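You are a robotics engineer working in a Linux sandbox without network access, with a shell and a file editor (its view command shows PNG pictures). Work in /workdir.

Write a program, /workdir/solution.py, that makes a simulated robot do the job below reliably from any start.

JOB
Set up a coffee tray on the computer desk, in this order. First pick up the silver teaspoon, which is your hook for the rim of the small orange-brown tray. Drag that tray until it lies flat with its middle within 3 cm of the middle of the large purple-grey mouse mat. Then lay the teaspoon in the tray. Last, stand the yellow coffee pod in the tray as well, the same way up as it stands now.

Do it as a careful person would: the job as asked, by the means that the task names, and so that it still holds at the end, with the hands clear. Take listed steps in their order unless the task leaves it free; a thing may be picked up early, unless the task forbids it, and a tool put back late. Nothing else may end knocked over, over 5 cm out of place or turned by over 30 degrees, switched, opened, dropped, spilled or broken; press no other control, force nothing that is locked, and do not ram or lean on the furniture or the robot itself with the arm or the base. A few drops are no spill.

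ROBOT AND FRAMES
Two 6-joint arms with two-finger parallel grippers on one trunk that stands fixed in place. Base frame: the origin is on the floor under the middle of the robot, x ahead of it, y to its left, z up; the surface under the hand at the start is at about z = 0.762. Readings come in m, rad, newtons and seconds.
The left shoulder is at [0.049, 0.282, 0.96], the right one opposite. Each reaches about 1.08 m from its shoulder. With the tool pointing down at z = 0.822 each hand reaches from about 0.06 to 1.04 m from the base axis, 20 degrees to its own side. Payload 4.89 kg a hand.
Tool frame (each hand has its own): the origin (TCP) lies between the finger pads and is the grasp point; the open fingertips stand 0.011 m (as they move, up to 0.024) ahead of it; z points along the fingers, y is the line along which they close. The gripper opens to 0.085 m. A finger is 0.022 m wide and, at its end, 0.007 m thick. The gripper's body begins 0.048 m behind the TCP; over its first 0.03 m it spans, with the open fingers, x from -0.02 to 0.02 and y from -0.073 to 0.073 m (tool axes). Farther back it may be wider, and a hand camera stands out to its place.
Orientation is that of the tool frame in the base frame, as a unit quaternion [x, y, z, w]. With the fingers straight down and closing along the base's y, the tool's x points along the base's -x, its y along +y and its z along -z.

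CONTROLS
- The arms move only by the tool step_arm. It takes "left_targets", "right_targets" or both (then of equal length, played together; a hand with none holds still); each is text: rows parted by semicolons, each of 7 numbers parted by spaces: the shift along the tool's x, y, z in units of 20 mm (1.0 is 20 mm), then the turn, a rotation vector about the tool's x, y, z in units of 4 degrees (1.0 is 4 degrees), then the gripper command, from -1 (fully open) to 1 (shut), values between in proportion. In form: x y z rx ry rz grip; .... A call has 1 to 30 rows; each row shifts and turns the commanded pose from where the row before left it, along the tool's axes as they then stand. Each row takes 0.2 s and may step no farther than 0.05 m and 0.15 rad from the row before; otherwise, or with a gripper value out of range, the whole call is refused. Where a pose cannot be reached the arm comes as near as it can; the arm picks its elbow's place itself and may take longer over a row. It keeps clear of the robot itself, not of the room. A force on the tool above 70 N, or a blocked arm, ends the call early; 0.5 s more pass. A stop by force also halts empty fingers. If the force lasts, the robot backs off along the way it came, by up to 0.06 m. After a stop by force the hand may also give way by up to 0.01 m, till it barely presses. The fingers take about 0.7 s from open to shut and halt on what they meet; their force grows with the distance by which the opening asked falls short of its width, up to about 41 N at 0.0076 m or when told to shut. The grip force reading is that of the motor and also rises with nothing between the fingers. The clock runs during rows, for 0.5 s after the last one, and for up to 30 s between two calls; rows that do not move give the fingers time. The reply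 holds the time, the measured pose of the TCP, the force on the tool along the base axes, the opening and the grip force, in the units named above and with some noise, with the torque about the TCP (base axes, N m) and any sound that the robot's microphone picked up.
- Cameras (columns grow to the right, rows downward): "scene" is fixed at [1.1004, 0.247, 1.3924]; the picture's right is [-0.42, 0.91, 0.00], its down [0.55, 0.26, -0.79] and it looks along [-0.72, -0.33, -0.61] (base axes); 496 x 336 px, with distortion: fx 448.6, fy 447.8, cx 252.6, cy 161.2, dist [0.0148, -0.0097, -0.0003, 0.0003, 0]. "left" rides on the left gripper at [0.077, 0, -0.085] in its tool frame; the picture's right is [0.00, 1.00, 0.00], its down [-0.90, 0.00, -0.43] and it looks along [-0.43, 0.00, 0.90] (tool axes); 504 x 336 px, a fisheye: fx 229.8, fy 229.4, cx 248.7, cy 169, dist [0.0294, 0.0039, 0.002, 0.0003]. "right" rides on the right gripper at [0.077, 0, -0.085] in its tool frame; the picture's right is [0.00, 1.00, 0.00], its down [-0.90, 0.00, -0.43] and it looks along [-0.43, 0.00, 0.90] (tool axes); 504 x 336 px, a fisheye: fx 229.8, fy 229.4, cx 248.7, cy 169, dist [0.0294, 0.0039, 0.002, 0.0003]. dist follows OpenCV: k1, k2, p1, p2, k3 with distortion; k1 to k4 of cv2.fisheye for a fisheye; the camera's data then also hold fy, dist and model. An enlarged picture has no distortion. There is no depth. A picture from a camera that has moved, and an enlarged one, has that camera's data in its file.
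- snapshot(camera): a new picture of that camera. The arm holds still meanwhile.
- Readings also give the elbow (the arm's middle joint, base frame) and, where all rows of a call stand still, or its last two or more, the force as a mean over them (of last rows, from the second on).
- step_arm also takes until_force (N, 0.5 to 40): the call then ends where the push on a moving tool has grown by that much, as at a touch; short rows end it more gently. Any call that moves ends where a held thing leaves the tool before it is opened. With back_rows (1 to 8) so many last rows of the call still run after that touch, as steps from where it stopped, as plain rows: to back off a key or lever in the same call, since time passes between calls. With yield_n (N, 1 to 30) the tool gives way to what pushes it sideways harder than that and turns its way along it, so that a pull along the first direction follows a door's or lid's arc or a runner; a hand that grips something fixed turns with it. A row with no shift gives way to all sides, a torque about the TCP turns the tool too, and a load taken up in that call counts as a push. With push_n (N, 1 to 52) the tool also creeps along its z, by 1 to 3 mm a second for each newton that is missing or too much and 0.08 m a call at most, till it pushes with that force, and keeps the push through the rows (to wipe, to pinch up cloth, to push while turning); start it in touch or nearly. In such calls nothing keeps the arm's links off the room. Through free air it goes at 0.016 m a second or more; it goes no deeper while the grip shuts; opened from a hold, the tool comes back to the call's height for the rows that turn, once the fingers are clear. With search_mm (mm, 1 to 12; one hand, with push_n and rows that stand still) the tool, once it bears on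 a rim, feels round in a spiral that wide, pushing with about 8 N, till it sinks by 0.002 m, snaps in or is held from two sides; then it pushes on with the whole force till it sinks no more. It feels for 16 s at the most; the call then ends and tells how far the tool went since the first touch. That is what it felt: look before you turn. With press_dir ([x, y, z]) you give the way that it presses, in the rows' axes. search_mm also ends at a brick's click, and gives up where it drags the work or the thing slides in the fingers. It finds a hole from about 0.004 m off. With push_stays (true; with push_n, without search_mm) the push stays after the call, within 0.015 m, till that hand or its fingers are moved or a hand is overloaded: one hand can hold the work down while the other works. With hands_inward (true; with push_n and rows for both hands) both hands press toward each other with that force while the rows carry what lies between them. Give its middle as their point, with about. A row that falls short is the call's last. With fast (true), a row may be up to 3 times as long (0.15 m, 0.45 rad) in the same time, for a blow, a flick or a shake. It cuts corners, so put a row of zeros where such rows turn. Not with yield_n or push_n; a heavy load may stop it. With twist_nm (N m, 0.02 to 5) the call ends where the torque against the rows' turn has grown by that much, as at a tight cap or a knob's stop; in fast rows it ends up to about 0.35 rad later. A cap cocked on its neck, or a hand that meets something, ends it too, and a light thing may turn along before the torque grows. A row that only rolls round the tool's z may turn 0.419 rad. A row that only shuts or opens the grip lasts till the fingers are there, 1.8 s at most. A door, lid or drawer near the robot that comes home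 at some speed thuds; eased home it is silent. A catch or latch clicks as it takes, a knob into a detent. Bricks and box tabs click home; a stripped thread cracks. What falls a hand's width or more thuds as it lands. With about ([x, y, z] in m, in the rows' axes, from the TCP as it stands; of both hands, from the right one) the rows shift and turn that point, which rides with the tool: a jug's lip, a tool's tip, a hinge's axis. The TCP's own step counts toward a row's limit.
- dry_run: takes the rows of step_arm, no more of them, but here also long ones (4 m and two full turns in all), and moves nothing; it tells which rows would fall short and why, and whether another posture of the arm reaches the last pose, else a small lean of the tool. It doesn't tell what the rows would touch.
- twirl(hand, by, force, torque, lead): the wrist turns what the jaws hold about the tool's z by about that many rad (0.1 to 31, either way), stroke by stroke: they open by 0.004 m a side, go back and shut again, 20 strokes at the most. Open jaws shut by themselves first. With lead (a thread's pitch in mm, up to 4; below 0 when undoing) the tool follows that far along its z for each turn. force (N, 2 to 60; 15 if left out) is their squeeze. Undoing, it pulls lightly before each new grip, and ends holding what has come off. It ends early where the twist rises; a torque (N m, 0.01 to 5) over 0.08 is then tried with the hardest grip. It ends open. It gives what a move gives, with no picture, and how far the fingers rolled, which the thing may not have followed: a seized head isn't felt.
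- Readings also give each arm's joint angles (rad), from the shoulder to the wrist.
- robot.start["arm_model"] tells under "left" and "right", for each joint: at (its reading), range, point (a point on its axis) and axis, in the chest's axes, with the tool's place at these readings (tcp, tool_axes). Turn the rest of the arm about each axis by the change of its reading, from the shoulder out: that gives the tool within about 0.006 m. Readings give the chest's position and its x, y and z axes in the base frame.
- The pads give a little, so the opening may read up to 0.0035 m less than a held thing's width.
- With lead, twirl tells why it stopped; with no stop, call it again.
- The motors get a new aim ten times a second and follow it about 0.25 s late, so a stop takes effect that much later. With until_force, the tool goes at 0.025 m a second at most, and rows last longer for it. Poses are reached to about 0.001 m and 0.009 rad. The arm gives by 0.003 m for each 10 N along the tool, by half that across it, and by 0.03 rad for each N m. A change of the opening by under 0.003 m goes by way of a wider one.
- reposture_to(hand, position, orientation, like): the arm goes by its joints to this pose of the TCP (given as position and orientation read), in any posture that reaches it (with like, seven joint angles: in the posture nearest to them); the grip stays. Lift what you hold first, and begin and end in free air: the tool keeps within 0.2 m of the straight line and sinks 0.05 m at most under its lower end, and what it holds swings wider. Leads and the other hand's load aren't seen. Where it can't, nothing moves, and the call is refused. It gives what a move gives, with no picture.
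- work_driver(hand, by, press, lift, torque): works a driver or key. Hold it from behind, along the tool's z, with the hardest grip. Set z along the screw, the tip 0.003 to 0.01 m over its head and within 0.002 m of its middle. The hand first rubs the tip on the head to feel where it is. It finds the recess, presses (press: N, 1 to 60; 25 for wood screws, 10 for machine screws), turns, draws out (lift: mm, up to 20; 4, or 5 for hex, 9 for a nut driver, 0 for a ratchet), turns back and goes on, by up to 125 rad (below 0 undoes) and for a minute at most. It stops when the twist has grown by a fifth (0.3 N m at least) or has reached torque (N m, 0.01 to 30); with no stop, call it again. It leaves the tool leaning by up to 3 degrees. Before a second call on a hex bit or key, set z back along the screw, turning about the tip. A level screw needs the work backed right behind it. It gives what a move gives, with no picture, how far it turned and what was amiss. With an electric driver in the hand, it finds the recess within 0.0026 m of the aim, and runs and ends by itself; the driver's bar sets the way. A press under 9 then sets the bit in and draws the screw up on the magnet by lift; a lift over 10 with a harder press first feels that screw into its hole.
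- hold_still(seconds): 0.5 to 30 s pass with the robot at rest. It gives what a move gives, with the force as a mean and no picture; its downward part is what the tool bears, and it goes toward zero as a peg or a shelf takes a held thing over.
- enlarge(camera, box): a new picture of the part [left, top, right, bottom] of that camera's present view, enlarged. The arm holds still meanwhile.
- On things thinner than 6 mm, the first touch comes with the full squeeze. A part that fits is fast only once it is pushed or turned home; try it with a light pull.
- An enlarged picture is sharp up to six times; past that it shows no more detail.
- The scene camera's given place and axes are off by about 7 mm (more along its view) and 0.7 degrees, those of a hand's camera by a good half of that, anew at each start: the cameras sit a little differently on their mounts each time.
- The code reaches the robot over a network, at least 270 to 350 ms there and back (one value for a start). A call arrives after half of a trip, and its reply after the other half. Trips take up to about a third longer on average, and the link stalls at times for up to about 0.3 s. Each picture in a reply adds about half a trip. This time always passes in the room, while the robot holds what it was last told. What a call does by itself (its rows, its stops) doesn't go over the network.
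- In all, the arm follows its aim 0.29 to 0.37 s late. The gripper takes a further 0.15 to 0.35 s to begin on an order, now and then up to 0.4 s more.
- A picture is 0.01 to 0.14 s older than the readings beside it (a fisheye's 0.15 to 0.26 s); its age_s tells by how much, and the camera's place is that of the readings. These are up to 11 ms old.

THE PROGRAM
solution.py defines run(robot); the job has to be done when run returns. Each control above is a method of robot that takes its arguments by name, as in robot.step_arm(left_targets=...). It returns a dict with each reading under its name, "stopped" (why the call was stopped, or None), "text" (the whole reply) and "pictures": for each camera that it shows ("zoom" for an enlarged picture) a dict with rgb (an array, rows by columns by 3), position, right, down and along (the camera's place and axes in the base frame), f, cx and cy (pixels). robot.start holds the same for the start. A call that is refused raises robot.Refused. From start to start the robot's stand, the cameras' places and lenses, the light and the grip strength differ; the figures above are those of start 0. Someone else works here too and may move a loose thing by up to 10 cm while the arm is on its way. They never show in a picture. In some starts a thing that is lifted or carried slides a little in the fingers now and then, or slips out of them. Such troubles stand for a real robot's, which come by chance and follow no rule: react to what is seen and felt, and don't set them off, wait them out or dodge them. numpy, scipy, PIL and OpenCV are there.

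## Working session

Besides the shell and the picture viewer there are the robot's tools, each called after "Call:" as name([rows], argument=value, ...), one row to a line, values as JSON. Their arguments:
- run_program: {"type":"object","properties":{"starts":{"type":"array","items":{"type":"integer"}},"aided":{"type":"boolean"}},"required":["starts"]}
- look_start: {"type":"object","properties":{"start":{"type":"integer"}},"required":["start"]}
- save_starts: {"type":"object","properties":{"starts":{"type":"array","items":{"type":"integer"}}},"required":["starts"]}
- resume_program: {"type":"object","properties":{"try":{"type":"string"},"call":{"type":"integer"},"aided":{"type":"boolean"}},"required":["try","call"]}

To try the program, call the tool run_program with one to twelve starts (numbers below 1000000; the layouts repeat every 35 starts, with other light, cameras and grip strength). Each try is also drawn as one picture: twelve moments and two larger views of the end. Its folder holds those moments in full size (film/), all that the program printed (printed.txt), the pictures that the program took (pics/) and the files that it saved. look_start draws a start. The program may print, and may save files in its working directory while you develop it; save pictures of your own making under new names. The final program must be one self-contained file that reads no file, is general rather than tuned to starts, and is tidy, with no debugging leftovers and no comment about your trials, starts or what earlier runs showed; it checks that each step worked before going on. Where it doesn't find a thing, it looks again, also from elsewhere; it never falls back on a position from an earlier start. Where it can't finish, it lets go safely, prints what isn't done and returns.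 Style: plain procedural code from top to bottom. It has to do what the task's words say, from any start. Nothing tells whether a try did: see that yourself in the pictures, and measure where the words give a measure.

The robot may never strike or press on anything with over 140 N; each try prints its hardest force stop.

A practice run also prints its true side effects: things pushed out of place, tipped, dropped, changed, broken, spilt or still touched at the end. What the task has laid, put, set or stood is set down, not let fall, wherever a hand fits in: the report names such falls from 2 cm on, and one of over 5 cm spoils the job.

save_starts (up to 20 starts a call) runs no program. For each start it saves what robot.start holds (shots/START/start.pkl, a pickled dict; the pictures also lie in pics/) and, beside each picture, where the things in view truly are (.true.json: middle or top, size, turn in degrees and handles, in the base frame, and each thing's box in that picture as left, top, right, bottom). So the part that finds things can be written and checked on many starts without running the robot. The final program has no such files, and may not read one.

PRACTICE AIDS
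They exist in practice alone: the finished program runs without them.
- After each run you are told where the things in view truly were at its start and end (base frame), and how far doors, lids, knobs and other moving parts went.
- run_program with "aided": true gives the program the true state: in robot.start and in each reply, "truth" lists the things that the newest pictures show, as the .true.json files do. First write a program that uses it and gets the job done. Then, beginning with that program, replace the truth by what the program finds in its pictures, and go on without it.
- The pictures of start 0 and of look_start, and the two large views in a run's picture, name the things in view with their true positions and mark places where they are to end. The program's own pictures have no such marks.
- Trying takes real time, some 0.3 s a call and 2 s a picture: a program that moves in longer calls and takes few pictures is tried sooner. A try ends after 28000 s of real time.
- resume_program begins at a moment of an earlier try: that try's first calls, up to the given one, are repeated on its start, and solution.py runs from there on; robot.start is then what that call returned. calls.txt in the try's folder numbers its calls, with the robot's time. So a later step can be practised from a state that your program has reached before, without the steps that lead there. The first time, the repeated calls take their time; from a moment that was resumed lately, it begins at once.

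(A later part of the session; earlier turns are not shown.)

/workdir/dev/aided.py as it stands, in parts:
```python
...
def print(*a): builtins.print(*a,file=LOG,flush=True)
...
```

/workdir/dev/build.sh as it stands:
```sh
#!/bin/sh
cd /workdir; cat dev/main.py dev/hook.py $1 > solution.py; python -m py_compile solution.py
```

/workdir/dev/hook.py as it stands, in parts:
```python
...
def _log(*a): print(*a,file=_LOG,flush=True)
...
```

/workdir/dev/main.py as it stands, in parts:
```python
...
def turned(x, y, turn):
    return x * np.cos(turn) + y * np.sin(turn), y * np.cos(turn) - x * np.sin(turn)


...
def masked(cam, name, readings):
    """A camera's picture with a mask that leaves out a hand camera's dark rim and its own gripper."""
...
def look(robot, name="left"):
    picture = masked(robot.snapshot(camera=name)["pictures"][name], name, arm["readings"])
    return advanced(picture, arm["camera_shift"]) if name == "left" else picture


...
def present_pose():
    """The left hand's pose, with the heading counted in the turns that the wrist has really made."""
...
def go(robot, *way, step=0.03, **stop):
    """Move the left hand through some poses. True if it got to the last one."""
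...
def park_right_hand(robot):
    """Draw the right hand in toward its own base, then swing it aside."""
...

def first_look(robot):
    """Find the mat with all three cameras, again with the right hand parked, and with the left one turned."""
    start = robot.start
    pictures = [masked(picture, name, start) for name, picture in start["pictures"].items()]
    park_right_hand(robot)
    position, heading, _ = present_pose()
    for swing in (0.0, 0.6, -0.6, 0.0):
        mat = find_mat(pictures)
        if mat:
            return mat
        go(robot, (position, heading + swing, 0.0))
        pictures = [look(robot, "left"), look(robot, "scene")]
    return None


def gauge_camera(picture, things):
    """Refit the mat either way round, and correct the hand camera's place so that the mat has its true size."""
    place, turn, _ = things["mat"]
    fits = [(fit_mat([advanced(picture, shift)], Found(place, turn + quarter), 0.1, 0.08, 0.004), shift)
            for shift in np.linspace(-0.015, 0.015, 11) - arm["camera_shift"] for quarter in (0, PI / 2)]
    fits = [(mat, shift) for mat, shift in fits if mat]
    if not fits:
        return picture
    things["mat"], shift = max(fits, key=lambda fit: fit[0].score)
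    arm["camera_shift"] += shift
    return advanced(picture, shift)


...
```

Call:
run_program(starts=[38,42,37,45], aided=true)

```text
start 38: the program ran to its end; ended at 181 s after 75 calls; force stops 0; side effects: none; picture: runs/016_start38/film.png
truly, at the start (base frame, m): teaspoon middle [0.431, -0.134, 0.772], turned -45.0 degrees; pod tray middle [0.633, -0.18, 0.772], turned -135.0 degrees; mouse mat middle [0.593, -0.064, 0.763], turned -134.0 degrees; coffee pod middle [0.633, 0.124, 0.784], turned -135.0 degrees; decimal point key middle [0.748, 0.181, 0.787], slid to -0.0 (shut 0.0, open 0.004); number pad enter key middle [0.75, 0.154, 0.787], slid to -0.0 (shut 0.0, open 0.004); number pad zero key middle [0.766, 0.203, 0.787], slid to -0.0 (shut 0.0, open 0.004); number pad three key middle [0.762, 0.169, 0.787], slid to -0.0 (shut 0.0, open 0.004); desk lamp cord middle [0.437, -0.396, 0.842]; number pad two key middle [0.774, 0.183, 0.787], slid to -0.0 (shut 0.0, open 0.004); computer glass door middle [0.731, -0.394, 1.044], turned to 0.0 degrees (shut 0.0, open 100.0); number pad six key middle [0.776, 0.156, 0.787], slid to -0.0 (shut 0.0, open 0.004); number pad one key middle [0.787, 0.197, 0.787], slid to -0.0 (shut 0.0, open 0.004); right arrow key middle [0.788, 0.228, 0.787], slid to -0.0 (shut 0.0, open 0.004); number pad five key middle [0.789, 0.17, 0.787], slid to -0.0 (shut 0.0, open 0.004); plus key middle [0.778, 0.129, 0.787], slid to -0.0 (shut 0.0, open 0.004)
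truly, at the end (base frame, m): teaspoon middle [0.578, -0.04, 0.776], turned -136.0 degrees; pod tray middle [0.59, -0.058, 0.772], turned -136.0 degrees; mouse mat middle [0.593, -0.064, 0.763], turned -134.0 degrees; coffee pod middle [0.629, -0.053, 0.788], turned -136.0 degrees; desk lamp cord middle [0.437, -0.396, 0.842]; corner studio speaker middle [0.467, -0.812, 1.197], turned -177.0 degrees; ballpoint pen middle [0.772, -0.21, 0.838], turned -135.0 degrees; ballpoint pen middle [0.793, -0.189, 0.838], turned -135.0 degrees; ballpoint pen middle [0.779, -0.239, 0.838], turned -135.0 degrees; desk lamp middle [0.561, -0.39, 0.995], turned -135.0 degrees; ballpoint pen middle [0.8, -0.218, 0.838], turned -135.0 degrees; ballpoint pen middle [0.822, -0.196, 0.838], turned -135.0 degrees; trinket pot lid middle [0.732, -0.293, 0.84], turned -135.0 degrees; number pad enter key middle [0.75, 0.154, 0.787], slid to -0.0 (shut 0.0, open 0.004); ballpoint pen middle [0.808, -0.247, 0.838], turned -135.0 degrees; plus key middle [0.778, 0.129, 0.787], slid to -0.0 (shut 0.0, open 0.004)
truly, parts that move: decimal point key slides from 0 (shut) to 4 (open) mm: -0 at the start, -0 to -0 on the way, -0 at the end; number pad enter key slides from 0 (shut) to 4 (open) mm: -0 at the start, -0 to -0 on the way, -0 at the end; number pad zero key slides from 0 (shut) to 4 (open) mm: -0 at the start, -0 to -0 on the way, -0 at the end; number pad three key slides from 0 (shut) to 4 (open) mm: -0 at the start, -0 to -0 on the way, -0 at the end; number pad two key slides from 0 (shut) to 4 (open) mm: -0 at the start, -0 to -0 on the way, -0 at the end; computer glass door turns from 0 (shut) to 100 (open) degrees: 0 at the start, 0 to 0 on the way, 0 at the end; number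 pad six key slides from 0 (shut) to 4 (open) mm: -0 at the start, -0 to -0 on the way, -0 at the end; number pad one key slides from 0 (shut) to 4 (open) mm: -0 at the start, -0 to -0 on the way, -0 at the end
The coffee tray is set up.

start 42: the program ran to its end; ended at 180 s after 91 calls; force stops 0; side effects: none; picture: runs/016_start42/film.png
truly, at the start (base frame, m): teaspoon middle [0.35, 0.21, 0.772], turned 0.0 degrees; pod tray middle [0.525, 0.32, 0.772], turned -90.0 degrees; mouse mat middle [0.415, 0.374, 0.763], turned -89.0 degrees; coffee pod middle [0.31, 0.535, 0.784], turned -90.0 degrees; desk lamp cord middle [0.539, 0.029, 0.842]; desk lamp middle [0.623, 0.121, 0.995], turned -90.0 degrees; number pad enter key middle [0.371, 0.639, 0.787], slid to -0.0 (shut 0.0, open 0.004); plus key middle [0.409, 0.642, 0.787], slid to -0.0 (shut 0.0, open 0.004); subtract key middle [0.428, 0.643, 0.787], slid to -0.0 (shut 0.0, open 0.004); computer glass door middle [0.745, 0.238, 1.044], turned to 0.0 degrees (shut 0.0, open 100.0); number pad three key middle [0.37, 0.658, 0.787], slid to -0.0 (shut 0.0, open 0.004); number pad six key middle [0.389, 0.659, 0.787], slid to -0.0 (shut 0.0, open 0.004); decimal point key middle [0.351, 0.657, 0.787], slid to -0.0 (shut 0.0, open 0.004); number pad nine key middle [0.408, 0.661, 0.787], slid to -0.0 (shut 0.0, open 0.004); multiply key middle [0.427, 0.662, 0.787], slid to -0.0 (shut 0.0, open 0.004); number pad two key middle [0.368, 0.677, 0.787], slid to -0.0 (shut 0.0, open 0.004)
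truly, at the end (base frame, m): teaspoon middle [0.389, 0.381, 0.776], turned 86.0 degrees; pod tray middle [0.409, 0.379, 0.772], turned -94.0 degrees; mouse mat middle [0.415, 0.374, 0.763], turned -89.0 degrees; coffee pod middle [0.431, 0.354, 0.788], turned -90.0 degrees; ballpoint pen middle [0.644, 0.397, 0.838], turned -90.0 degrees; ballpoint pen middle [0.644, 0.427, 0.838], turned -90.0 degrees; ballpoint pen middle [0.67, 0.381, 0.838], turned -90.0 degrees; ballpoint pen middle [0.67, 0.412, 0.838], turned -90.0 degrees; ballpoint pen middle [0.67, 0.442, 0.838], turned -90.0 degrees; number pad enter key middle [0.371, 0.639, 0.787], slid to -0.0 (shut 0.0, open 0.004); trinket pot lid middle [0.675, 0.31, 0.84], turned -90.0 degrees; plus key middle [0.409, 0.642, 0.787], slid to -0.0 (shut 0.0, open 0.004); subtract key middle [0.428, 0.643, 0.787], slid to -0.0 (shut 0.0, open 0.004); ballpoint pen middle [0.696, 0.397, 0.838], turned -90.0 degrees; ballpoint pen middle [0.696, 0.427, 0.838], turned -90.0 degrees; pen cup middle [0.67, 0.412, 0.812], turned -90.0 degrees
truly, parts that move: number pad enter key slides from 0 (shut) to 4 (open) mm: -0 at the start, -0 to -0 on the way, -0 at the end; plus key slides from 0 (shut) to 4 (open) mm: -0 at the start, -0 to -0 on the way, -0 at the end; subtract key slides from 0 (shut) to 4 (open) mm: -0 at the start, -0 to -0 on the way, -0 at the end; computer glass door turns from 0 (shut) to 100 (open) degrees: 0 at the start, 0 to 0 on the way, 0 at the end; number pad three key slides from 0 (shut) to 4 (open) mm: -0 at the start, -0 to -0 on the way, -0 at the end; number pad six key slides from 0 (shut) to 4 (open) mm: -0 at the start, -0 to -0 on the way, -0 at the end; decimal point key slides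 from 0 (shut) to 4 (open) mm: -0 at the start, -0 to -0 on the way, -0 at the end; number pad nine key slides from 0 (shut) to 4 (open) mm: -0 at the start, -0 to -0 on the way, -0 at the end
The coffee tray is set up.

start 37: the program ran to its end; ended at 181 s after 75 calls; force stops 0; side effects: none; picture: runs/016_start37/film.png
truly, at the start (base frame, m): teaspoon middle [0.431, -0.064, 0.772], turned -45.0 degrees; pod tray middle [0.633, -0.11, 0.772], turned -135.0 degrees; mouse mat middle [0.593, 0.007, 0.763], turned -134.0 degrees; coffee pod middle [0.633, 0.194, 0.784], turned -135.0 degrees; desk lamp cord middle [0.437, -0.325, 0.842]; decimal point key middle [0.748, 0.252, 0.787], slid to -0.0 (shut 0.0, open 0.004); number pad enter key middle [0.75, 0.225, 0.787], slid to -0.0 (shut 0.0, open 0.004); number pad three key middle [0.762, 0.239, 0.787], slid to -0.0 (shut 0.0, open 0.004); number pad zero key middle [0.766, 0.273, 0.787], slid to -0.0 (shut 0.0, open 0.004); number pad two key middle [0.774, 0.254, 0.787], slid to -0.0 (shut 0.0, open 0.004); computer glass door middle [0.731, -0.323, 1.044], turned to 0.0 degrees (shut 0.0, open 100.0); number pad six key middle [0.776, 0.227, 0.787], slid to -0.0 (shut 0.0, open 0.004); number pad one key middle [0.787, 0.268, 0.787], slid to -0.0 (shut 0.0, open 0.004); right arrow key middle [0.788, 0.298, 0.787], slid to -0.0 (shut 0.0, open 0.004); plus key middle [0.778, 0.2, 0.787], slid to -0.0 (shut 0.0, open 0.004); number pad five key middle [0.789, 0.241, 0.787], slid to -0.0 (shut 0.0, open 0.004)
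truly, at the end (base frame, m): teaspoon middle [0.578, 0.02, 0.776], turned -134.0 degrees; pod tray middle [0.592, 0.008, 0.772], turned -135.0 degrees; mouse mat middle [0.593, 0.007, 0.763], turned -134.0 degrees; coffee pod middle [0.622, 0.002, 0.788], turned -136.0 degrees; corner studio speaker middle [0.467, -0.741, 1.197], turned -177.0 degrees; ballpoint pen middle [0.772, -0.139, 0.838], turned -135.0 degrees; ballpoint pen middle [0.793, -0.118, 0.838], turned -135.0 degrees; desk lamp cord middle [0.437, -0.325, 0.842]; ballpoint pen middle [0.779, -0.169, 0.838], turned -135.0 degrees; ballpoint pen middle [0.8, -0.147, 0.838], turned -135.0 degrees; ballpoint pen middle [0.822, -0.126, 0.838], turned -135.0 degrees; trinket pot lid middle [0.732, -0.223, 0.84], turned -135.0 degrees; computer glass door middle [0.731, -0.323, 1.044], turned to 0.0 degrees (shut 0.0, open 100.0); ballpoint pen middle [0.808, -0.176, 0.838], turned -135.0 degrees; desk lamp middle [0.561, -0.319, 0.995], turned -135.0 degrees; ballpoint pen middle [0.829, -0.155, 0.838], turned -135.0 degrees
truly, parts that move: decimal point key slides from 0 (shut) to 4 (open) mm: -0 at the start, -0 to -0 on the way, -0 at the end; number pad enter key slides from 0 (shut) to 4 (open) mm: -0 at the start, -0 to -0 on the way, -0 at the end; number pad three key slides from 0 (shut) to 4 (open) mm: -0 at the start, -0 to -0 on the way, -0 at the end; number pad zero key slides from 0 (shut) to 4 (open) mm: -0 at the start, -0 to -0 on the way, -0 at the end; number pad two key slides from 0 (shut) to 4 (open) mm: -0 at the start, -0 to -0 on the way, -0 at the end; computer glass door turns from 0 (shut) to 100 (open) degrees: 0 at the start, 0 to 0 on the way, 0 at the end; number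 pad six key slides from 0 (shut) to 4 (open) mm: -0 at the start, -0 to -0 on the way, -0 at the end; number pad one key slides from 0 (shut) to 4 (open) mm: -0 at the start, -0 to -0 on the way, -0 at the end
The coffee tray is set up.

start 45: the program ran to its end; ended at 194 s after 105 calls; force stops 0; side effects: none; picture: runs/016_start45/film.png
truly, at the start (base frame, m): teaspoon middle [0.35, 0.21, 0.772], turned 0.0 degrees; pod tray middle [0.525, 0.32, 0.772], turned -90.0 degrees; mouse mat middle [0.415, 0.374, 0.763], turned -89.0 degrees; coffee pod middle [0.31, 0.535, 0.784], turned -90.0 degrees; desk lamp cord middle [0.539, 0.029, 0.842]; desk lamp middle [0.622, 0.121, 0.995], turned -90.0 degrees; desk lamp button middle [0.64, 0.09, 0.779], slid to -0.0 (shut 0.0, open 0.003); subtract key middle [0.428, 0.643, 0.787], slid to -0.0 (shut 0.0, open 0.004); plus key middle [0.409, 0.642, 0.787], slid to -0.0 (shut 0.0, open 0.004); multiply key middle [0.427, 0.662, 0.787], slid to -0.0 (shut 0.0, open 0.004); computer glass door middle [0.745, 0.238, 1.044], turned to 0.0 degrees (shut 0.0, open 100.0); number pad nine key middle [0.408, 0.661, 0.787], slid to -0.0 (shut 0.0, open 0.004); number pad enter key middle [0.371, 0.639, 0.787], slid to -0.0 (shut 0.0, open 0.004); number pad six key middle [0.389, 0.659, 0.787], slid to -0.0 (shut 0.0, open 0.004); divide key middle [0.425, 0.681, 0.787], slid to -0.0 (shut 0.0, open 0.004); highest c synthesizer key middle [0.591, 0.63, 0.794], turned to -0.0 degrees (shut 0.0, open 4.0)
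truly, at the end (base frame, m): teaspoon middle [0.391, 0.4, 0.776], turned -80.0 degrees; pod tray middle [0.41, 0.388, 0.772], turned -104.0 degrees; mouse mat middle [0.415, 0.375, 0.763], turned -89.0 degrees; coffee pod middle [0.436, 0.438, 0.788], turned -89.0 degrees; ballpoint pen middle [0.644, 0.397, 0.838], turned -90.0 degrees; ballpoint pen middle [0.644, 0.427, 0.838], turned -90.0 degrees; ballpoint pen middle [0.67, 0.382, 0.838], turned -90.0 degrees; ballpoint pen middle [0.67, 0.412, 0.838], turned -90.0 degrees; ballpoint pen middle [0.67, 0.442, 0.838], turned -90.0 degrees; number pad enter key middle [0.371, 0.639, 0.787], slid to -0.0 (shut 0.0, open 0.004); trinket pot lid middle [0.675, 0.31, 0.84], turned -90.0 degrees; plus key middle [0.409, 0.642, 0.787], slid to -0.0 (shut 0.0, open 0.004); subtract key middle [0.428, 0.643, 0.787], slid to -0.0 (shut 0.0, open 0.004); ballpoint pen middle [0.696, 0.397, 0.838], turned -90.0 degrees; ballpoint pen middle [0.696, 0.427, 0.838], turned -90.0 degrees; pen cup middle [0.67, 0.412, 0.812], turned -90.0 degrees
truly, parts that move: desk lamp button slides from 0 (shut) to 3 (open) mm: -0 at the start, -0 to -0 on the way, -0 at the end; subtract key slides from 0 (shut) to 4 (open) mm: -0 at the start, -0 to -0 on the way, -0 at the end; plus key slides from 0 (shut) to 4 (open) mm: -0 at the start, -0 to -0 on the way, -0 at the end; multiply key slides from 0 (shut) to 4 (open) mm: -0 at the start, -0 to -0 on the way, -0 at the end; computer glass door turns from 0 (shut) to 100 (open) degrees: 0 at the start, 0 to 0 on the way, 0 at the end; number pad nine key slides from 0 (shut) to 4 (open) mm: -0 at the start, -0 to -0 on the way, -0 at the end; number pad enter key slides from 0 (shut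) to 4 (open) mm: -0 at the start, -0 to -0 on the way, -0 at the end; number pad six key slides from 0 (shut) to 4 (open) mm: -0 at the start, -0 to -0 on the way, -0 at the end
The coffee tray is set up.
```

```bash
cd /workdir && python dev/summ.py 016; grep -E "FAKE|PULL|^   d.*(tray|pod)|TRUE (tray|pod)" runs/016_start45/log.txt | cut -c1-110
```

```text
016_start37 S grip P P P S pod S pod S 
      off 1mm turn -1 spoon tilt 0 pod z 0.788 tilt 0 | mat 4@d09/2.00 tray 6@d07/0.64 spoon 6@d09/0.39 pod 7@d14/0.55
016_start38 S grip P P P S pod S pod S 
      off 7mm turn -2 spoon tilt 5 pod z 0.788 tilt 0 | mat 7@d00/1.97 tray 6@d00/0.62 spoon 11@d00/0.42 pod 8@d16/0.45
016_start42 S grip P P P S pod S pod S 
      off 8mm turn -5 spoon tilt 5 pod z 0.788 tilt 0 | mat 6@d00/1.93 tray 8@d00/0.56 spoon 6@d18/0.36 pod 6@d18/0.63
016_start45 S grip P P flip@pull_tray P P S pod S pod S 
      off 15mm turn -15 spoon tilt 18 pod z 0.788 tilt 0 | mat 7@d00/2.01 tray 8@d04/0.57 spoon 6@d00/0.40 pod 7@d14/0.57
      TRUE tray [0.525, 0.32, 0.772] -90.0 0 
      TRUE pod [0.31, 0.535, 0.784] -90.0 0 
   d00 tray OK [0.52  0.324] -90 s 1.37 err [-5.  5.] -0.5
   d00 pod OK [0.309 0.536] 0 s 0.77 err [-1.  1.] -0.0
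   FAKE ['tray'] [-0.049  0.057  0.   ] 0.45
   PULL [205. 205.  26.] sag 1.7 lever 0.081
   d03 tray OK [0.519 0.32 ] -91 s 1.03 err [-6.  0.] -1.1
   d04 tray OK [0.518 0.323] -91 s 0.57 err [-7.  3.] -0.9
   PULL [179. 209.  26.] sag 1.7 lever 0.081
   d05 tray OK [0.521 0.32 ] -91 s 1.14 err [-4.  0.] -0.8
      TRUE tray [0.422, 0.315, 0.772] -100.0 0 
   d06 tray OK [0.419 0.319] -100 s 1.10 err [-3.  4.] 0.0
   PULL [80. 80. 39.] sag -2.5 lever 0.076
   d07 tray OK [0.425 0.319] -100 s 1.05 err [3. 4.] 0.1
      TRUE tray [0.43, 0.382, 0.772] -104.0 0 
   d08 tray OK [0.428 0.385] -104 s 1.19 err [-2.  3.] 0.1
   PULL [166. 121.  31.] sag -2.7 lever 0.081
   d09 tray OK [0.431 0.386] -104 s 1.01 err [1. 4.] 0.2
      TRUE tray [0.41, 0.388, 0.772] -104.0 0 
   d10 tray OK [0.407 0.391] -104 s 1.26 err [-3.  3.] 0.2
   d11 tray OK [0.406 0.392] -104 s 1.59 err [-4.  4.] 0.1
   d11 pod OK [0.309 0.536] 0 s 0.78 err [-1.  1.] -0.0
   FAKE ['pod'] [ 0.057 -0.045  0.   ] 0
   d12 pod OK [0.308 0.536] 0 s 0.91 err [-2.  1.] -0.0
   d13 pod OK [0.305 0.537] 0 s 0.88 err [-5.  2.] -0.0
   d14 pod OK [0.303 0.536] 0 s 0.67 err [-7.  1.] -0.0
   FAKE ['tray', 'spoon'] [-0.039 -0.05   0.   ] -0.3
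      TRUE pod [0.407, 0.372, 0.809] -89.0 0 
   d15 tray OK [0.407 0.39 ] -104 s 1.08 err [-3.  2.] 0.4
      TRUE pod [0.311, 0.537, 0.784] -89.0 0 
   d16 tray OK [0.406 0.392] -104 s 1.60 err [-4.  4.] 0.3
   d16 pod OK [0.31  0.538] 0 s 0.79 err [-1.  1.] -0.0
   d17 pod OK [0.307 0.539] 0 s 0.89 err [-4.  2.] -0.0
   d18 pod OK [0.305 0.539] 0 s 0.68 err [-6.  2.] -0.0
      TRUE pod [0.436, 0.438, 0.808] -89.0 1 
   d19 tray OK [0.408 0.392] -104 s 1.09 err [-2.  4.] 0.4
      TRUE pod [0.436, 0.438, 0.788] -89.0 0 
   d20 tray OK [0.406 0.392] -104 s 1.55 err [-4.  4.] 0.1
   d20 pod OK [0.432 0.44 ] 0 s 0.57 err [-4.  2.] -0.0
```

```bash
cd /workdir && python - <<'E'
s=open('dev/main.py').read()
old=s[s.index('def first_look'):s.index('def gauge_camera')]
new='''def first_look(robot):
    """Find the mat with all three cameras; failing that, with the right hand parked and the left one turned."""
    start = robot.start
    mat = find_mat([masked(picture, name, start) for name, picture in start["pictures"].items()])
    park_right_hand(robot)
    position, heading, _ = present_pose()
    for swing in (0.0, 0.6, -0.6):
        if mat:
            break
        go(robot, (position, heading + swing, 0.0))
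        mat = find_mat([look(robot, "left"), look(robot, "scene")])
    return mat


'''
s=s.replace(old,new)
open('dev/main.py','w').write(s)
import ast,collections
t=ast.parse(s); used=collections.Counter(n.id for n in ast.walk(t) if isinstance(n,ast.Name) and isinstance(n.ctx,ast.Load))
print('unused globals',[n for n in [x.name for x in t.body if isinstance(x,ast.FunctionDef)]+[m.id for x in t.body if isinstance(x,ast.Assign) for m in ast.walk(x) if isinstance(m,ast.Name) and isinstance(m.ctx,ast.Store)] if not used[n]])
for f in [x for x in t.body if isinstance(x,ast.FunctionDef)]:
    L={n.id for n in ast.walk(f) if isinstance(n,ast.Name) and isinstance(n.ctx,ast.Load)}
    S={n.id for n in ast.walk(f) if isinstance(n,ast.Name) and isinstance(n.ctx,ast.Store)}|{a.arg for a in f.args.args}
    if S-L-{'_'}: print(f.name,S-L-{'_'})
print('long lines',[i+1 for i,l in enumerate(s.split('\n')) if len(l)>120])
E
cat > dev/x_swing.py <<'E'


# experiment: force the look-again paths
_X={'m':0,'s':0,'p':0}
_fm,_ts,_tp=find_mat,take_spoon,take_pod
def find_mat(p):
    _X['m']+=1; r=_fm(p); _log('   FINDMAT',_X['m'],r)
    return r if _X['m']>3 else None
def take_spoon(robot,things):
    _X['s']+=1
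    return _X['s']>1 and _ts(robot,things)
def take_pod(robot,things):
    _X['p']+=1
    return _X['p']>2 and _tp(robot,things)
E
sh dev/build.sh dev/x_swing.py
```

```text
unused globals ['run']
long lines []
```

Call:
run_program(starts=[41,47,40], aided=true)

```text
start 41: the program ran to its end; ended at 173 s after 69 calls; force stops 0; side effects: none; picture: runs/017_start41/film.png
truly, at the start (base frame, m): teaspoon middle [0.431, -0.134, 0.772], turned -45.0 degrees; pod tray middle [0.633, -0.18, 0.772], turned -135.0 degrees; mouse mat middle [0.593, -0.064, 0.763], turned -134.0 degrees; coffee pod middle [0.633, 0.124, 0.784], turned -135.0 degrees; desk lamp cord middle [0.437, -0.396, 0.842]; desk lamp middle [0.561, -0.39, 0.995], turned -135.0 degrees; desk lamp button middle [0.552, -0.424, 0.779], slid to -0.0 (shut 0.0, open 0.003); number pad enter key middle [0.75, 0.154, 0.787], slid to -0.0 (shut 0.0, open 0.004); decimal point key middle [0.748, 0.181, 0.787], slid to -0.0 (shut 0.0, open 0.004); number pad three key middle [0.762, 0.169, 0.787], slid to -0.0 (shut 0.0, open 0.004); computer glass door middle [0.731, -0.393, 1.044], turned to 0.0 degrees (shut 0.0, open 100.0); number pad zero key middle [0.766, 0.203, 0.787], slid to -0.0 (shut 0.0, open 0.004); number pad six key middle [0.776, 0.156, 0.787], slid to -0.0 (shut 0.0, open 0.004); number pad two key middle [0.774, 0.183, 0.787], slid to -0.0 (shut 0.0, open 0.004); plus key middle [0.778, 0.129, 0.787], slid to -0.0 (shut 0.0, open 0.004); number pad five key middle [0.789, 0.171, 0.787], slid to -0.0 (shut 0.0, open 0.004)
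truly, at the end (base frame, m): teaspoon middle [0.587, -0.051, 0.776], turned 27.0 degrees; pod tray middle [0.594, -0.059, 0.772], turned -130.0 degrees; mouse mat middle [0.593, -0.064, 0.763], turned -134.0 degrees; coffee pod middle [0.577, -0.112, 0.788], turned -135.0 degrees; desk lamp cord middle [0.437, -0.396, 0.842]; corner studio speaker middle [0.467, -0.812, 1.197], turned -177.0 degrees; ballpoint pen middle [0.772, -0.21, 0.838], turned -135.0 degrees; ballpoint pen middle [0.793, -0.189, 0.838], turned -135.0 degrees; ballpoint pen middle [0.779, -0.239, 0.838], turned -135.0 degrees; ballpoint pen middle [0.8, -0.218, 0.838], turned -135.0 degrees; desk lamp middle [0.561, -0.39, 0.995], turned -135.0 degrees; ballpoint pen middle [0.822, -0.196, 0.838], turned -135.0 degrees; trinket pot lid middle [0.732, -0.293, 0.84], turned -135.0 degrees; computer glass door middle [0.731, -0.393, 1.044], turned to 0.0 degrees (shut 0.0, open 100.0); ballpoint pen middle [0.808, -0.246, 0.838], turned -135.0 degrees; ballpoint pen middle [0.829, -0.225, 0.838], turned -135.0 degrees
truly, parts that move: desk lamp button slides from 0 (shut) to 3 (open) mm: -0 at the start, -0 to -0 on the way, -0 at the end; number pad enter key slides from 0 (shut) to 4 (open) mm: -0 at the start, -0 to -0 on the way, -0 at the end; decimal point key slides from 0 (shut) to 4 (open) mm: -0 at the start, -0 to -0 on the way, -0 at the end; number pad three key slides from 0 (shut) to 4 (open) mm: -0 at the start, -0 to -0 on the way, -0 at the end; computer glass door turns from 0 (shut) to 100 (open) degrees: 0 at the start, 0 to 0 on the way, 0 at the end; number pad zero key slides from 0 (shut) to 4 (open) mm: -0 at the start, -0 to -0 on the way, -0 at the end; number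 pad six key slides from 0 (shut) to 4 (open) mm: -0 at the start, -0 to -0 on the way, -0 at the end; number pad two key slides from 0 (shut) to 4 (open) mm: -0 at the start, -0 to -0 on the way, -0 at the end
The coffee tray is set up.

start 47: the program ran to its end; ended at 169 s after 77 calls; force stops 0; side effects: none; picture: runs/017_start47/film.png
truly, at the start (base frame, m): teaspoon middle [0.35, 0.21, 0.772], turned 0.0 degrees; pod tray middle [0.525, 0.32, 0.772], turned -90.0 degrees; mouse mat middle [0.415, 0.374, 0.763], turned -89.0 degrees; coffee pod middle [0.31, 0.535, 0.784], turned -90.0 degrees; desk lamp cord middle [0.539, 0.029, 0.842]; number pad enter key middle [0.371, 0.639, 0.787], slid to -0.0 (shut 0.0, open 0.004); plus key middle [0.409, 0.642, 0.787], slid to -0.0 (shut 0.0, open 0.004); subtract key middle [0.428, 0.643, 0.787], slid to -0.0 (shut 0.0, open 0.004); number pad three key middle [0.37, 0.658, 0.787], slid to -0.0 (shut 0.0, open 0.004); decimal point key middle [0.351, 0.657, 0.787], slid to -0.0 (shut 0.0, open 0.004); number pad six key middle [0.389, 0.659, 0.787], slid to -0.0 (shut 0.0, open 0.004); number pad nine key middle [0.408, 0.661, 0.787], slid to -0.0 (shut 0.0, open 0.004); multiply key middle [0.427, 0.662, 0.787], slid to -0.0 (shut 0.0, open 0.004); number pad two key middle [0.368, 0.677, 0.787], slid to -0.0 (shut 0.0, open 0.004); number pad five key middle [0.387, 0.678, 0.787], slid to -0.0 (shut 0.0, open 0.004); number pad eight key middle [0.406, 0.68, 0.787], slid to -0.0 (shut 0.0, open 0.004)
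truly, at the end (base frame, m): teaspoon middle [0.396, 0.39, 0.776], turned 90.0 degrees; pod tray middle [0.411, 0.387, 0.772], turned -90.0 degrees; mouse mat middle [0.415, 0.374, 0.763], turned -89.0 degrees; coffee pod middle [0.438, 0.381, 0.788], turned -89.0 degrees; ballpoint pen middle [0.644, 0.397, 0.838], turned -90.0 degrees; ballpoint pen middle [0.644, 0.427, 0.838], turned -90.0 degrees; ballpoint pen middle [0.67, 0.381, 0.838], turned -90.0 degrees; ballpoint pen middle [0.67, 0.412, 0.838], turned -90.0 degrees; ballpoint pen middle [0.67, 0.442, 0.838], turned -90.0 degrees; trinket pot lid middle [0.675, 0.31, 0.84], turned -90.0 degrees; ballpoint pen middle [0.696, 0.397, 0.838], turned -90.0 degrees; ballpoint pen middle [0.696, 0.427, 0.838], turned -90.0 degrees; number pad enter key middle [0.371, 0.639, 0.787], slid to -0.0 (shut 0.0, open 0.004); pen cup middle [0.67, 0.412, 0.812], turned -90.0 degrees; computer glass door middle [0.745, 0.238, 1.044], turned to 0.0 degrees (shut 0.0, open 100.0); plus key middle [0.409, 0.642, 0.787], slid to -0.0 (shut 0.0, open 0.004)
truly, parts that move: number pad enter key slides from 0 (shut) to 4 (open) mm: -0 at the start, -0 to -0 on the way, -0 at the end; plus key slides from 0 (shut) to 4 (open) mm: -0 at the start, -0 to -0 on the way, -0 at the end; subtract key slides from 0 (shut) to 4 (open) mm: -0 at the start, -0 to -0 on the way, -0 at the end; number pad three key slides from 0 (shut) to 4 (open) mm: -0 at the start, -0 to -0 on the way, -0 at the end; decimal point key slides from 0 (shut) to 4 (open) mm: -0 at the start, -0 to -0 on the way, -0 at the end; number pad six key slides from 0 (shut) to 4 (open) mm: -0 at the start, -0 to -0 on the way, -0 at the end; number pad nine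 key slides from 0 (shut) to 4 (open) mm: -0 at the start, -0 to -0 on the way, -0 at the end; multiply key slides from 0 (shut) to 4 (open) mm: -0 at the start, -0 to -0 on the way, -0 at the end
The coffee tray is set up.

start 40: the program ran to its end; ended at 175 s after 69 calls; force stops 0; side effects: none; picture: runs/017_start40/film.png
truly, at the start (base frame, m): teaspoon middle [0.431, -0.064, 0.772], turned -45.0 degrees; pod tray middle [0.633, -0.11, 0.772], turned -135.0 degrees; mouse mat middle [0.593, 0.007, 0.763], turned -134.0 degrees; coffee pod middle [0.633, 0.194, 0.784], turned -135.0 degrees; desk lamp cord middle [0.437, -0.325, 0.842]; number pad enter key middle [0.75, 0.225, 0.787], slid to -0.0 (shut 0.0, open 0.004); decimal point key middle [0.748, 0.252, 0.787], slid to -0.0 (shut 0.0, open 0.004); number pad three key middle [0.762, 0.239, 0.787], slid to -0.0 (shut 0.0, open 0.004); number pad six key middle [0.776, 0.227, 0.787], slid to -0.0 (shut 0.0, open 0.004); number pad zero key middle [0.766, 0.273, 0.787], slid to -0.0 (shut 0.0, open 0.004); number pad two key middle [0.774, 0.254, 0.787], slid to -0.0 (shut 0.0, open 0.004); plus key middle [0.778, 0.2, 0.787], slid to -0.0 (shut 0.0, open 0.004); number pad five key middle [0.789, 0.241, 0.787], slid to -0.0 (shut 0.0, open 0.004); number pad nine key middle [0.791, 0.214, 0.787], slid to -0.0 (shut 0.0, open 0.004); number pad one key middle [0.787, 0.268, 0.787], slid to -0.0 (shut 0.0, open 0.004); subtract key middle [0.793, 0.188, 0.787], slid to -0.0 (shut 0.0, open 0.004)
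truly, at the end (base frame, m): teaspoon middle [0.578, 0.028, 0.776], turned -133.0 degrees; pod tray middle [0.59, 0.011, 0.772], turned -133.0 degrees; mouse mat middle [0.593, 0.007, 0.763], turned -134.0 degrees; coffee pod middle [0.613, 0.003, 0.788], turned -135.0 degrees; corner studio speaker middle [0.467, -0.741, 1.197], turned -177.0 degrees; ballpoint pen middle [0.772, -0.139, 0.838], turned -135.0 degrees; ballpoint pen middle [0.793, -0.118, 0.838], turned -135.0 degrees; desk lamp cord middle [0.437, -0.325, 0.842]; ballpoint pen middle [0.779, -0.169, 0.838], turned -135.0 degrees; ballpoint pen middle [0.8, -0.147, 0.838], turned -135.0 degrees; ballpoint pen middle [0.822, -0.126, 0.838], turned -135.0 degrees; trinket pot lid middle [0.732, -0.223, 0.84], turned -135.0 degrees; desk lamp middle [0.561, -0.319, 0.995], turned -135.0 degrees; number pad enter key middle [0.75, 0.225, 0.787], slid to -0.0 (shut 0.0, open 0.004); ballpoint pen middle [0.808, -0.176, 0.838], turned -135.0 degrees; plus key middle [0.778, 0.2, 0.787], slid to -0.0 (shut 0.0, open 0.004)
truly, parts that move: number pad enter key slides from 0 (shut) to 4 (open) mm: -0 at the start, -0 to -0 on the way, -0 at the end; decimal point key slides from 0 (shut) to 4 (open) mm: -0 at the start, -0 to -0 on the way, -0 at the end; number pad three key slides from 0 (shut) to 4 (open) mm: -0 at the start, -0 to -0 on the way, -0 at the end; number pad six key slides from 0 (shut) to 4 (open) mm: -0 at the start, -0 to -0 on the way, -0 at the end; number pad zero key slides from 0 (shut) to 4 (open) mm: -0 at the start, -0 to -0 on the way, -0 at the end; number pad two key slides from 0 (shut) to 4 (open) mm: -0 at the start, -0 to -0 on the way, -0 at the end; plus key slides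 from 0 (shut) to 4 (open) mm: -0 at the start, -0 to -0 on the way, -0 at the end; number pad five key slides from 0 (shut) to 4 (open) mm: -0 at the start, -0 to -0 on the way, -0 at the end
The coffee tray is set up.
```

```bash
cd /workdir && python dev/summ.py 017; grep -h FINDMAT runs/017*/log.txt | sed 's/np.float64//g' | cut -c1-120; cp dev/main.py dev/main_v15.py; cp dev/main.py solution.py; python -m py_compile solution.py && cmp dev/main.py solution.py && wc -l solution.py; grep -nE "open\(|pickle|truth|import " solution.py
```

```text
017_start40 S grip P P S pod S 
      off 5mm turn 1 spoon tilt 0 pod z 0.788 tilt 0 | mat 4@d07/1.92 tray 7@d06/1.04 spoon 11@d06/0.44 pod 6@d18/0.55
017_start41 S grip P P S pod S 
      off 5mm turn 4 spoon tilt 0 pod z 0.788 tilt 0 | mat 4@d16/1.78 tray 8@d12/0.86 spoon 9@d15/0.37 pod 6@d16/0.40
017_start47 S grip P P S pod S 
      off 14mm turn -1 spoon tilt 0 pod z 0.788 tilt 0 | mat 6@d20/1.59 tray 11@d12/0.83 spoon 14@d20/0.37 pod 6@d20/0.70
   FINDMAT 1 Found(place=array([0.59 , 0.014, 0.   ]), turn=(0.7904939957857515), score=1.3731882572174072)
   FINDMAT 2 Found(place=array([ 0.605, -0.002,  0.   ]), turn=(0.7982359312696222), score=1.5632297992706299)
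   FINDMAT 3 Found(place=array([ 0.605, -0.003,  0.   ]), turn=(0.7904939957857515), score=1.6473554372787476)
   FINDMAT 4 Found(place=array([0.607, 0.001, 0.   ]), turn=(0.7904939957857512), score=1.323575735092163)
   FINDMAT 1 Found(place=array([ 0.594, -0.059,  0.   ]), turn=(0.7982359312696224), score=1.0704457759857178)
   FINDMAT 2 Found(place=array([ 0.597, -0.062,  0.   ]), turn=(0.7982359312696222), score=1.0112539529800415)
   FINDMAT 3 Found(place=array([ 0.602, -0.063,  0.   ]), turn=(0.7904939957857512), score=1.399044156074524)
   FINDMAT 4 Found(place=array([ 0.602, -0.067,  0.   ]), turn=(0.7904939957857512), score=1.2096821069717407)
   FINDMAT 1 Found(place=array([0.418, 0.373, 0.   ]), turn=(-1.5553124558271547), score=1.4243109226226807)
   FINDMAT 2 Found(place=array([0.418, 0.375, 0.   ]), turn=(-1.5553124558271547), score=1.2308118343353271)
   FINDMAT 3 Found(place=array([0.418, 0.38 , 0.   ]), turn=(-1.5553124558271545), score=1.1809158325195312)
   FINDMAT 4 Found(place=array([0.42 , 0.377, 0.   ]), turn=(-1.5630543913110255), score=1.249612808227539)
764 solution.py
10:from collections import namedtuple
11:from itertools import product
13:import cv2
14:import numpy as np
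15:from scipy.spatial.transform import Rotation
```

Call:
run_program(starts=[210,284,422,213,322,466,251,364,507,403,548,590], aided=false)

```text
start 210: the program ran to its end; ended at 134 s after 51 calls; force stops 0; side effects: none; picture: runs/018_start210/film.png
truly, at the start (base frame, m): teaspoon middle [0.431, -0.134, 0.772], turned -45.0 degrees; pod tray middle [0.633, -0.18, 0.772], turned -135.0 degrees; mouse mat middle [0.593, -0.064, 0.763], turned -134.0 degrees; coffee pod middle [0.633, 0.124, 0.784], turned -135.0 degrees; decimal point key middle [0.748, 0.181, 0.787], slid to -0.0 (shut 0.0, open 0.004); number pad enter key middle [0.75, 0.154, 0.787], slid to -0.0 (shut 0.0, open 0.004); number pad three key middle [0.762, 0.169, 0.787], slid to -0.0 (shut 0.0, open 0.004); number pad zero key middle [0.766, 0.203, 0.787], slid to -0.0 (shut 0.0, open 0.004); number pad two key middle [0.774, 0.183, 0.787], slid to -0.0 (shut 0.0, open 0.004); number pad six key middle [0.776, 0.156, 0.787], slid to -0.0 (shut 0.0, open 0.004); number pad one key middle [0.787, 0.197, 0.787], slid to -0.0 (shut 0.0, open 0.004); number pad five key middle [0.789, 0.171, 0.787], slid to -0.0 (shut 0.0, open 0.004); plus key middle [0.778, 0.129, 0.787], slid to -0.0 (shut 0.0, open 0.004); right arrow key middle [0.788, 0.228, 0.787], slid to -0.0 (shut 0.0, open 0.004); number pad nine key middle [0.791, 0.144, 0.787], slid to -0.0 (shut 0.0, open 0.004); desk lamp cord middle [0.437, -0.396, 0.842]
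truly, at the end (base frame, m): teaspoon middle [0.579, -0.049, 0.776], turned -136.0 degrees; pod tray middle [0.592, -0.065, 0.772], turned -137.0 degrees; mouse mat middle [0.593, -0.064, 0.763], turned -134.0 degrees; coffee pod middle [0.629, -0.063, 0.788], turned -140.0 degrees; desk lamp cord middle [0.437, -0.396, 0.842]; corner studio speaker middle [0.467, -0.812, 1.197], turned -177.0 degrees; ballpoint pen middle [0.772, -0.21, 0.838], turned -135.0 degrees; ballpoint pen middle [0.793, -0.189, 0.838], turned -135.0 degrees; ballpoint pen middle [0.779, -0.239, 0.838], turned -135.0 degrees; ballpoint pen middle [0.8, -0.218, 0.838], turned -135.0 degrees; desk lamp middle [0.561, -0.39, 0.995], turned -135.0 degrees; ballpoint pen middle [0.822, -0.196, 0.838], turned -135.0 degrees; trinket pot lid middle [0.732, -0.293, 0.84], turned -135.0 degrees; ballpoint pen middle [0.808, -0.246, 0.838], turned -135.0 degrees; number pad enter key middle [0.75, 0.154, 0.787], slid to -0.0 (shut 0.0, open 0.004); computer glass door middle [0.731, -0.393, 1.044], turned to 0.0 degrees (shut 0.0, open 100.0)
truly, parts that move: decimal point key slides from 0 (shut) to 4 (open) mm: -0 at the start, -0 to -0 on the way, -0 at the end; number pad enter key slides from 0 (shut) to 4 (open) mm: -0 at the start, -0 to -0 on the way, -0 at the end; number pad three key slides from 0 (shut) to 4 (open) mm: -0 at the start, -0 to -0 on the way, -0 at the end; number pad zero key slides from 0 (shut) to 4 (open) mm: -0 at the start, -0 to -0 on the way, -0 at the end; number pad two key slides from 0 (shut) to 4 (open) mm: -0 at the start, -0 to -0 on the way, -0 at the end; number pad six key slides from 0 (shut) to 4 (open) mm: -0 at the start, -0 to -0 on the way, -0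 at the end; number pad one key slides from 0 (shut) to 4 (open) mm: -0 at the start, -0 to -0 on the way, -0 at the end; number pad five key slides from 0 (shut) to 4 (open) mm: -0 at the start, -0 to -0 on the way, -0 at the end
The coffee tray is set up.

start 284: the program ran to its end; ended at 133 s after 59 calls; force stops 0; side effects: none; picture: runs/018_start284/film.png
truly, at the start (base frame, m): teaspoon middle [0.35, 0.21, 0.772], turned 0.0 degrees; pod tray middle [0.525, 0.32, 0.772], turned -90.0 degrees; mouse mat middle [0.415, 0.374, 0.763], turned -89.0 degrees; coffee pod middle [0.31, 0.535, 0.784], turned -90.0 degrees; desk lamp cord middle [0.539, 0.029, 0.842]; desk lamp middle [0.623, 0.121, 0.995], turned -90.0 degrees; desk lamp button middle [0.64, 0.09, 0.779], slid to -0.0 (shut 0.0, open 0.003); ballpoint pen middle [0.644, 0.427, 0.838], turned -90.0 degrees; highest c synthesizer key middle [0.591, 0.63, 0.794], turned to -0.0 degrees (shut 0.0, open 4.0); ballpoint pen middle [0.67, 0.442, 0.838], turned -90.0 degrees; treble b synthesizer key middle [0.586, 0.648, 0.794], turned to -0.0 degrees (shut 0.0, open 4.0); treble a sharp synthesizer key middle [0.606, 0.662, 0.802], turned to -0.0 degrees (shut 0.0, open 4.0); treble a synthesizer key middle [0.579, 0.669, 0.794], turned to -0.0 degrees (shut 0.0, open 4.0); ballpoint pen middle [0.644, 0.397, 0.838], turned -90.0 degrees; treble g sharp synthesizer key middle [0.604, 0.682, 0.802], turned to -0.0 degrees (shut 0.0, open 4.0); ballpoint pen middle [0.67, 0.412, 0.838], turned -90.0 degrees
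truly, at the end (base frame, m): teaspoon middle [0.389, 0.38, 0.776], turned 90.0 degrees; pod tray middle [0.412, 0.381, 0.772], turned -90.0 degrees; mouse mat middle [0.415, 0.374, 0.763], turned -89.0 degrees; coffee pod middle [0.434, 0.38, 0.788], turned -90.0 degrees; ballpoint pen middle [0.644, 0.397, 0.838], turned -90.0 degrees; ballpoint pen middle [0.644, 0.427, 0.838], turned -90.0 degrees; ballpoint pen middle [0.67, 0.381, 0.838], turned -90.0 degrees; ballpoint pen middle [0.67, 0.412, 0.838], turned -90.0 degrees; ballpoint pen middle [0.67, 0.442, 0.838], turned -90.0 degrees; number pad enter key middle [0.371, 0.639, 0.787], slid to -0.0 (shut 0.0, open 0.004); plus key middle [0.409, 0.642, 0.787], slid to -0.0 (shut 0.0, open 0.004); subtract key middle [0.428, 0.643, 0.787], slid to -0.0 (shut 0.0, open 0.004); trinket pot lid middle [0.675, 0.31, 0.84], turned -90.0 degrees; ballpoint pen middle [0.696, 0.397, 0.838], turned -90.0 degrees; ballpoint pen middle [0.696, 0.427, 0.838], turned -90.0 degrees; pen cup middle [0.67, 0.412, 0.812], turned -90.0 degrees
truly, parts that move: desk lamp button slides from 0 (shut) to 3 (open) mm: -0 at the start, -0 to -0 on the way, -0 at the end; highest c synthesizer key turns from 0 (shut) to 4 (open) degrees: -0 at the start, -0 to -0 on the way, -0 at the end; treble b synthesizer key turns from 0 (shut) to 4 (open) degrees: -0 at the start, -0 to -0 on the way, -0 at the end; treble a sharp synthesizer key turns from 0 (shut) to 4 (open) degrees: -0 at the start, -0 to -0 on the way, -0 at the end; treble a synthesizer key turns from 0 (shut) to 4 (open) degrees: -0 at the start, -0 to -0 on the way, -0 at the end; treble g sharp synthesizer key turns from 0 (shut) to 4 (open) degrees: -0 at the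 start, -0 to -0 on the way, -0 at the end; subtract key slides from 0 (shut) to 4 (open) mm: -0 at the start, -0 to -0 on the way, -0 at the end; treble g synthesizer key turns from 0 (shut) to 4 (open) degrees: -0 at the start, -0 to -0 on the way, -0 at the end
The coffee tray is set up.

start 422: the program ran to its end; ended at 132 s after 52 calls; force stops 0; side effects: none; picture: runs/018_start422/film.png
truly, at the start (base frame, m): teaspoon middle [0.431, -0.064, 0.772], turned -45.0 degrees; pod tray middle [0.633, -0.11, 0.772], turned -135.0 degrees; mouse mat middle [0.593, 0.007, 0.763], turned -134.0 degrees; coffee pod middle [0.633, 0.194, 0.784], turned -135.0 degrees; desk lamp cord middle [0.437, -0.325, 0.842]; computer glass door middle [0.731, -0.323, 1.044], turned to 0.0 degrees (shut 0.0, open 100.0); desk lamp middle [0.561, -0.319, 0.995], turned -135.0 degrees; decimal point key middle [0.748, 0.252, 0.787], slid to -0.0 (shut 0.0, open 0.004); number pad enter key middle [0.75, 0.225, 0.787], slid to -0.0 (shut 0.0, open 0.004); number pad zero key middle [0.766, 0.273, 0.787], slid to -0.0 (shut 0.0, open 0.004); number pad three key middle [0.762, 0.239, 0.787], slid to -0.0 (shut 0.0, open 0.004); number pad two key middle [0.774, 0.254, 0.787], slid to -0.0 (shut 0.0, open 0.004); right arrow key middle [0.788, 0.298, 0.787], slid to -0.0 (shut 0.0, open 0.004); number pad one key middle [0.787, 0.268, 0.787], slid to -0.0 (shut 0.0, open 0.004); number pad six key middle [0.776, 0.227, 0.787], slid to -0.0 (shut 0.0, open 0.004); number pad five key middle [0.789, 0.241, 0.787], slid to -0.0 (shut 0.0, open 0.004)
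truly, at the end (base frame, m): teaspoon middle [0.59, 0.032, 0.776], turned -134.0 degrees; pod tray middle [0.598, 0.017, 0.772], turned -134.0 degrees; mouse mat middle [0.593, 0.007, 0.763], turned -134.0 degrees; coffee pod middle [0.621, 0.004, 0.788], turned -135.0 degrees; corner studio speaker middle [0.467, -0.741, 1.197], turned -177.0 degrees; ballpoint pen middle [0.772, -0.139, 0.838], turned -135.0 degrees; ballpoint pen middle [0.793, -0.118, 0.838], turned -135.0 degrees; desk lamp cord middle [0.437, -0.325, 0.842]; ballpoint pen middle [0.779, -0.169, 0.838], turned -135.0 degrees; ballpoint pen middle [0.8, -0.147, 0.838], turned -135.0 degrees; ballpoint pen middle [0.822, -0.126, 0.838], turned -135.0 degrees; trinket pot lid middle [0.732, -0.223, 0.84], turned -135.0 degrees; ballpoint pen middle [0.808, -0.176, 0.838], turned -135.0 degrees; number pad enter key middle [0.75, 0.225, 0.787], slid to -0.0 (shut 0.0, open 0.004); desk lamp middle [0.561, -0.319, 0.995], turned -135.0 degrees; ballpoint pen middle [0.829, -0.155, 0.838], turned -135.0 degrees
truly, parts that move: computer glass door turns from 0 (shut) to 100 (open) degrees: 0 at the start, 0 to 0 on the way, 0 at the end; decimal point key slides from 0 (shut) to 4 (open) mm: -0 at the start, -0 to -0 on the way, -0 at the end; number pad enter key slides from 0 (shut) to 4 (open) mm: -0 at the start, -0 to -0 on the way, -0 at the end; number pad zero key slides from 0 (shut) to 4 (open) mm: -0 at the start, -0 to -0 on the way, -0 at the end; number pad three key slides from 0 (shut) to 4 (open) mm: -0 at the start, -0 to -0 on the way, -0 at the end; number pad two key slides from 0 (shut) to 4 (open) mm: -0 at the start, -0 to -0 on the way, -0 at the end; right arrow key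 slides from 0 (shut) to 4 (open) mm: -0 at the start, -0 to -0 on the way, -0 at the end; number pad one key slides from 0 (shut) to 4 (open) mm: -0 at the start, -0 to -0 on the way, -0 at the end
The coffee tray is set up.

start 213: the program ran to its end; ended at 130 s after 51 calls; force stops 0; side effects: none; picture: runs/018_start213/film.png
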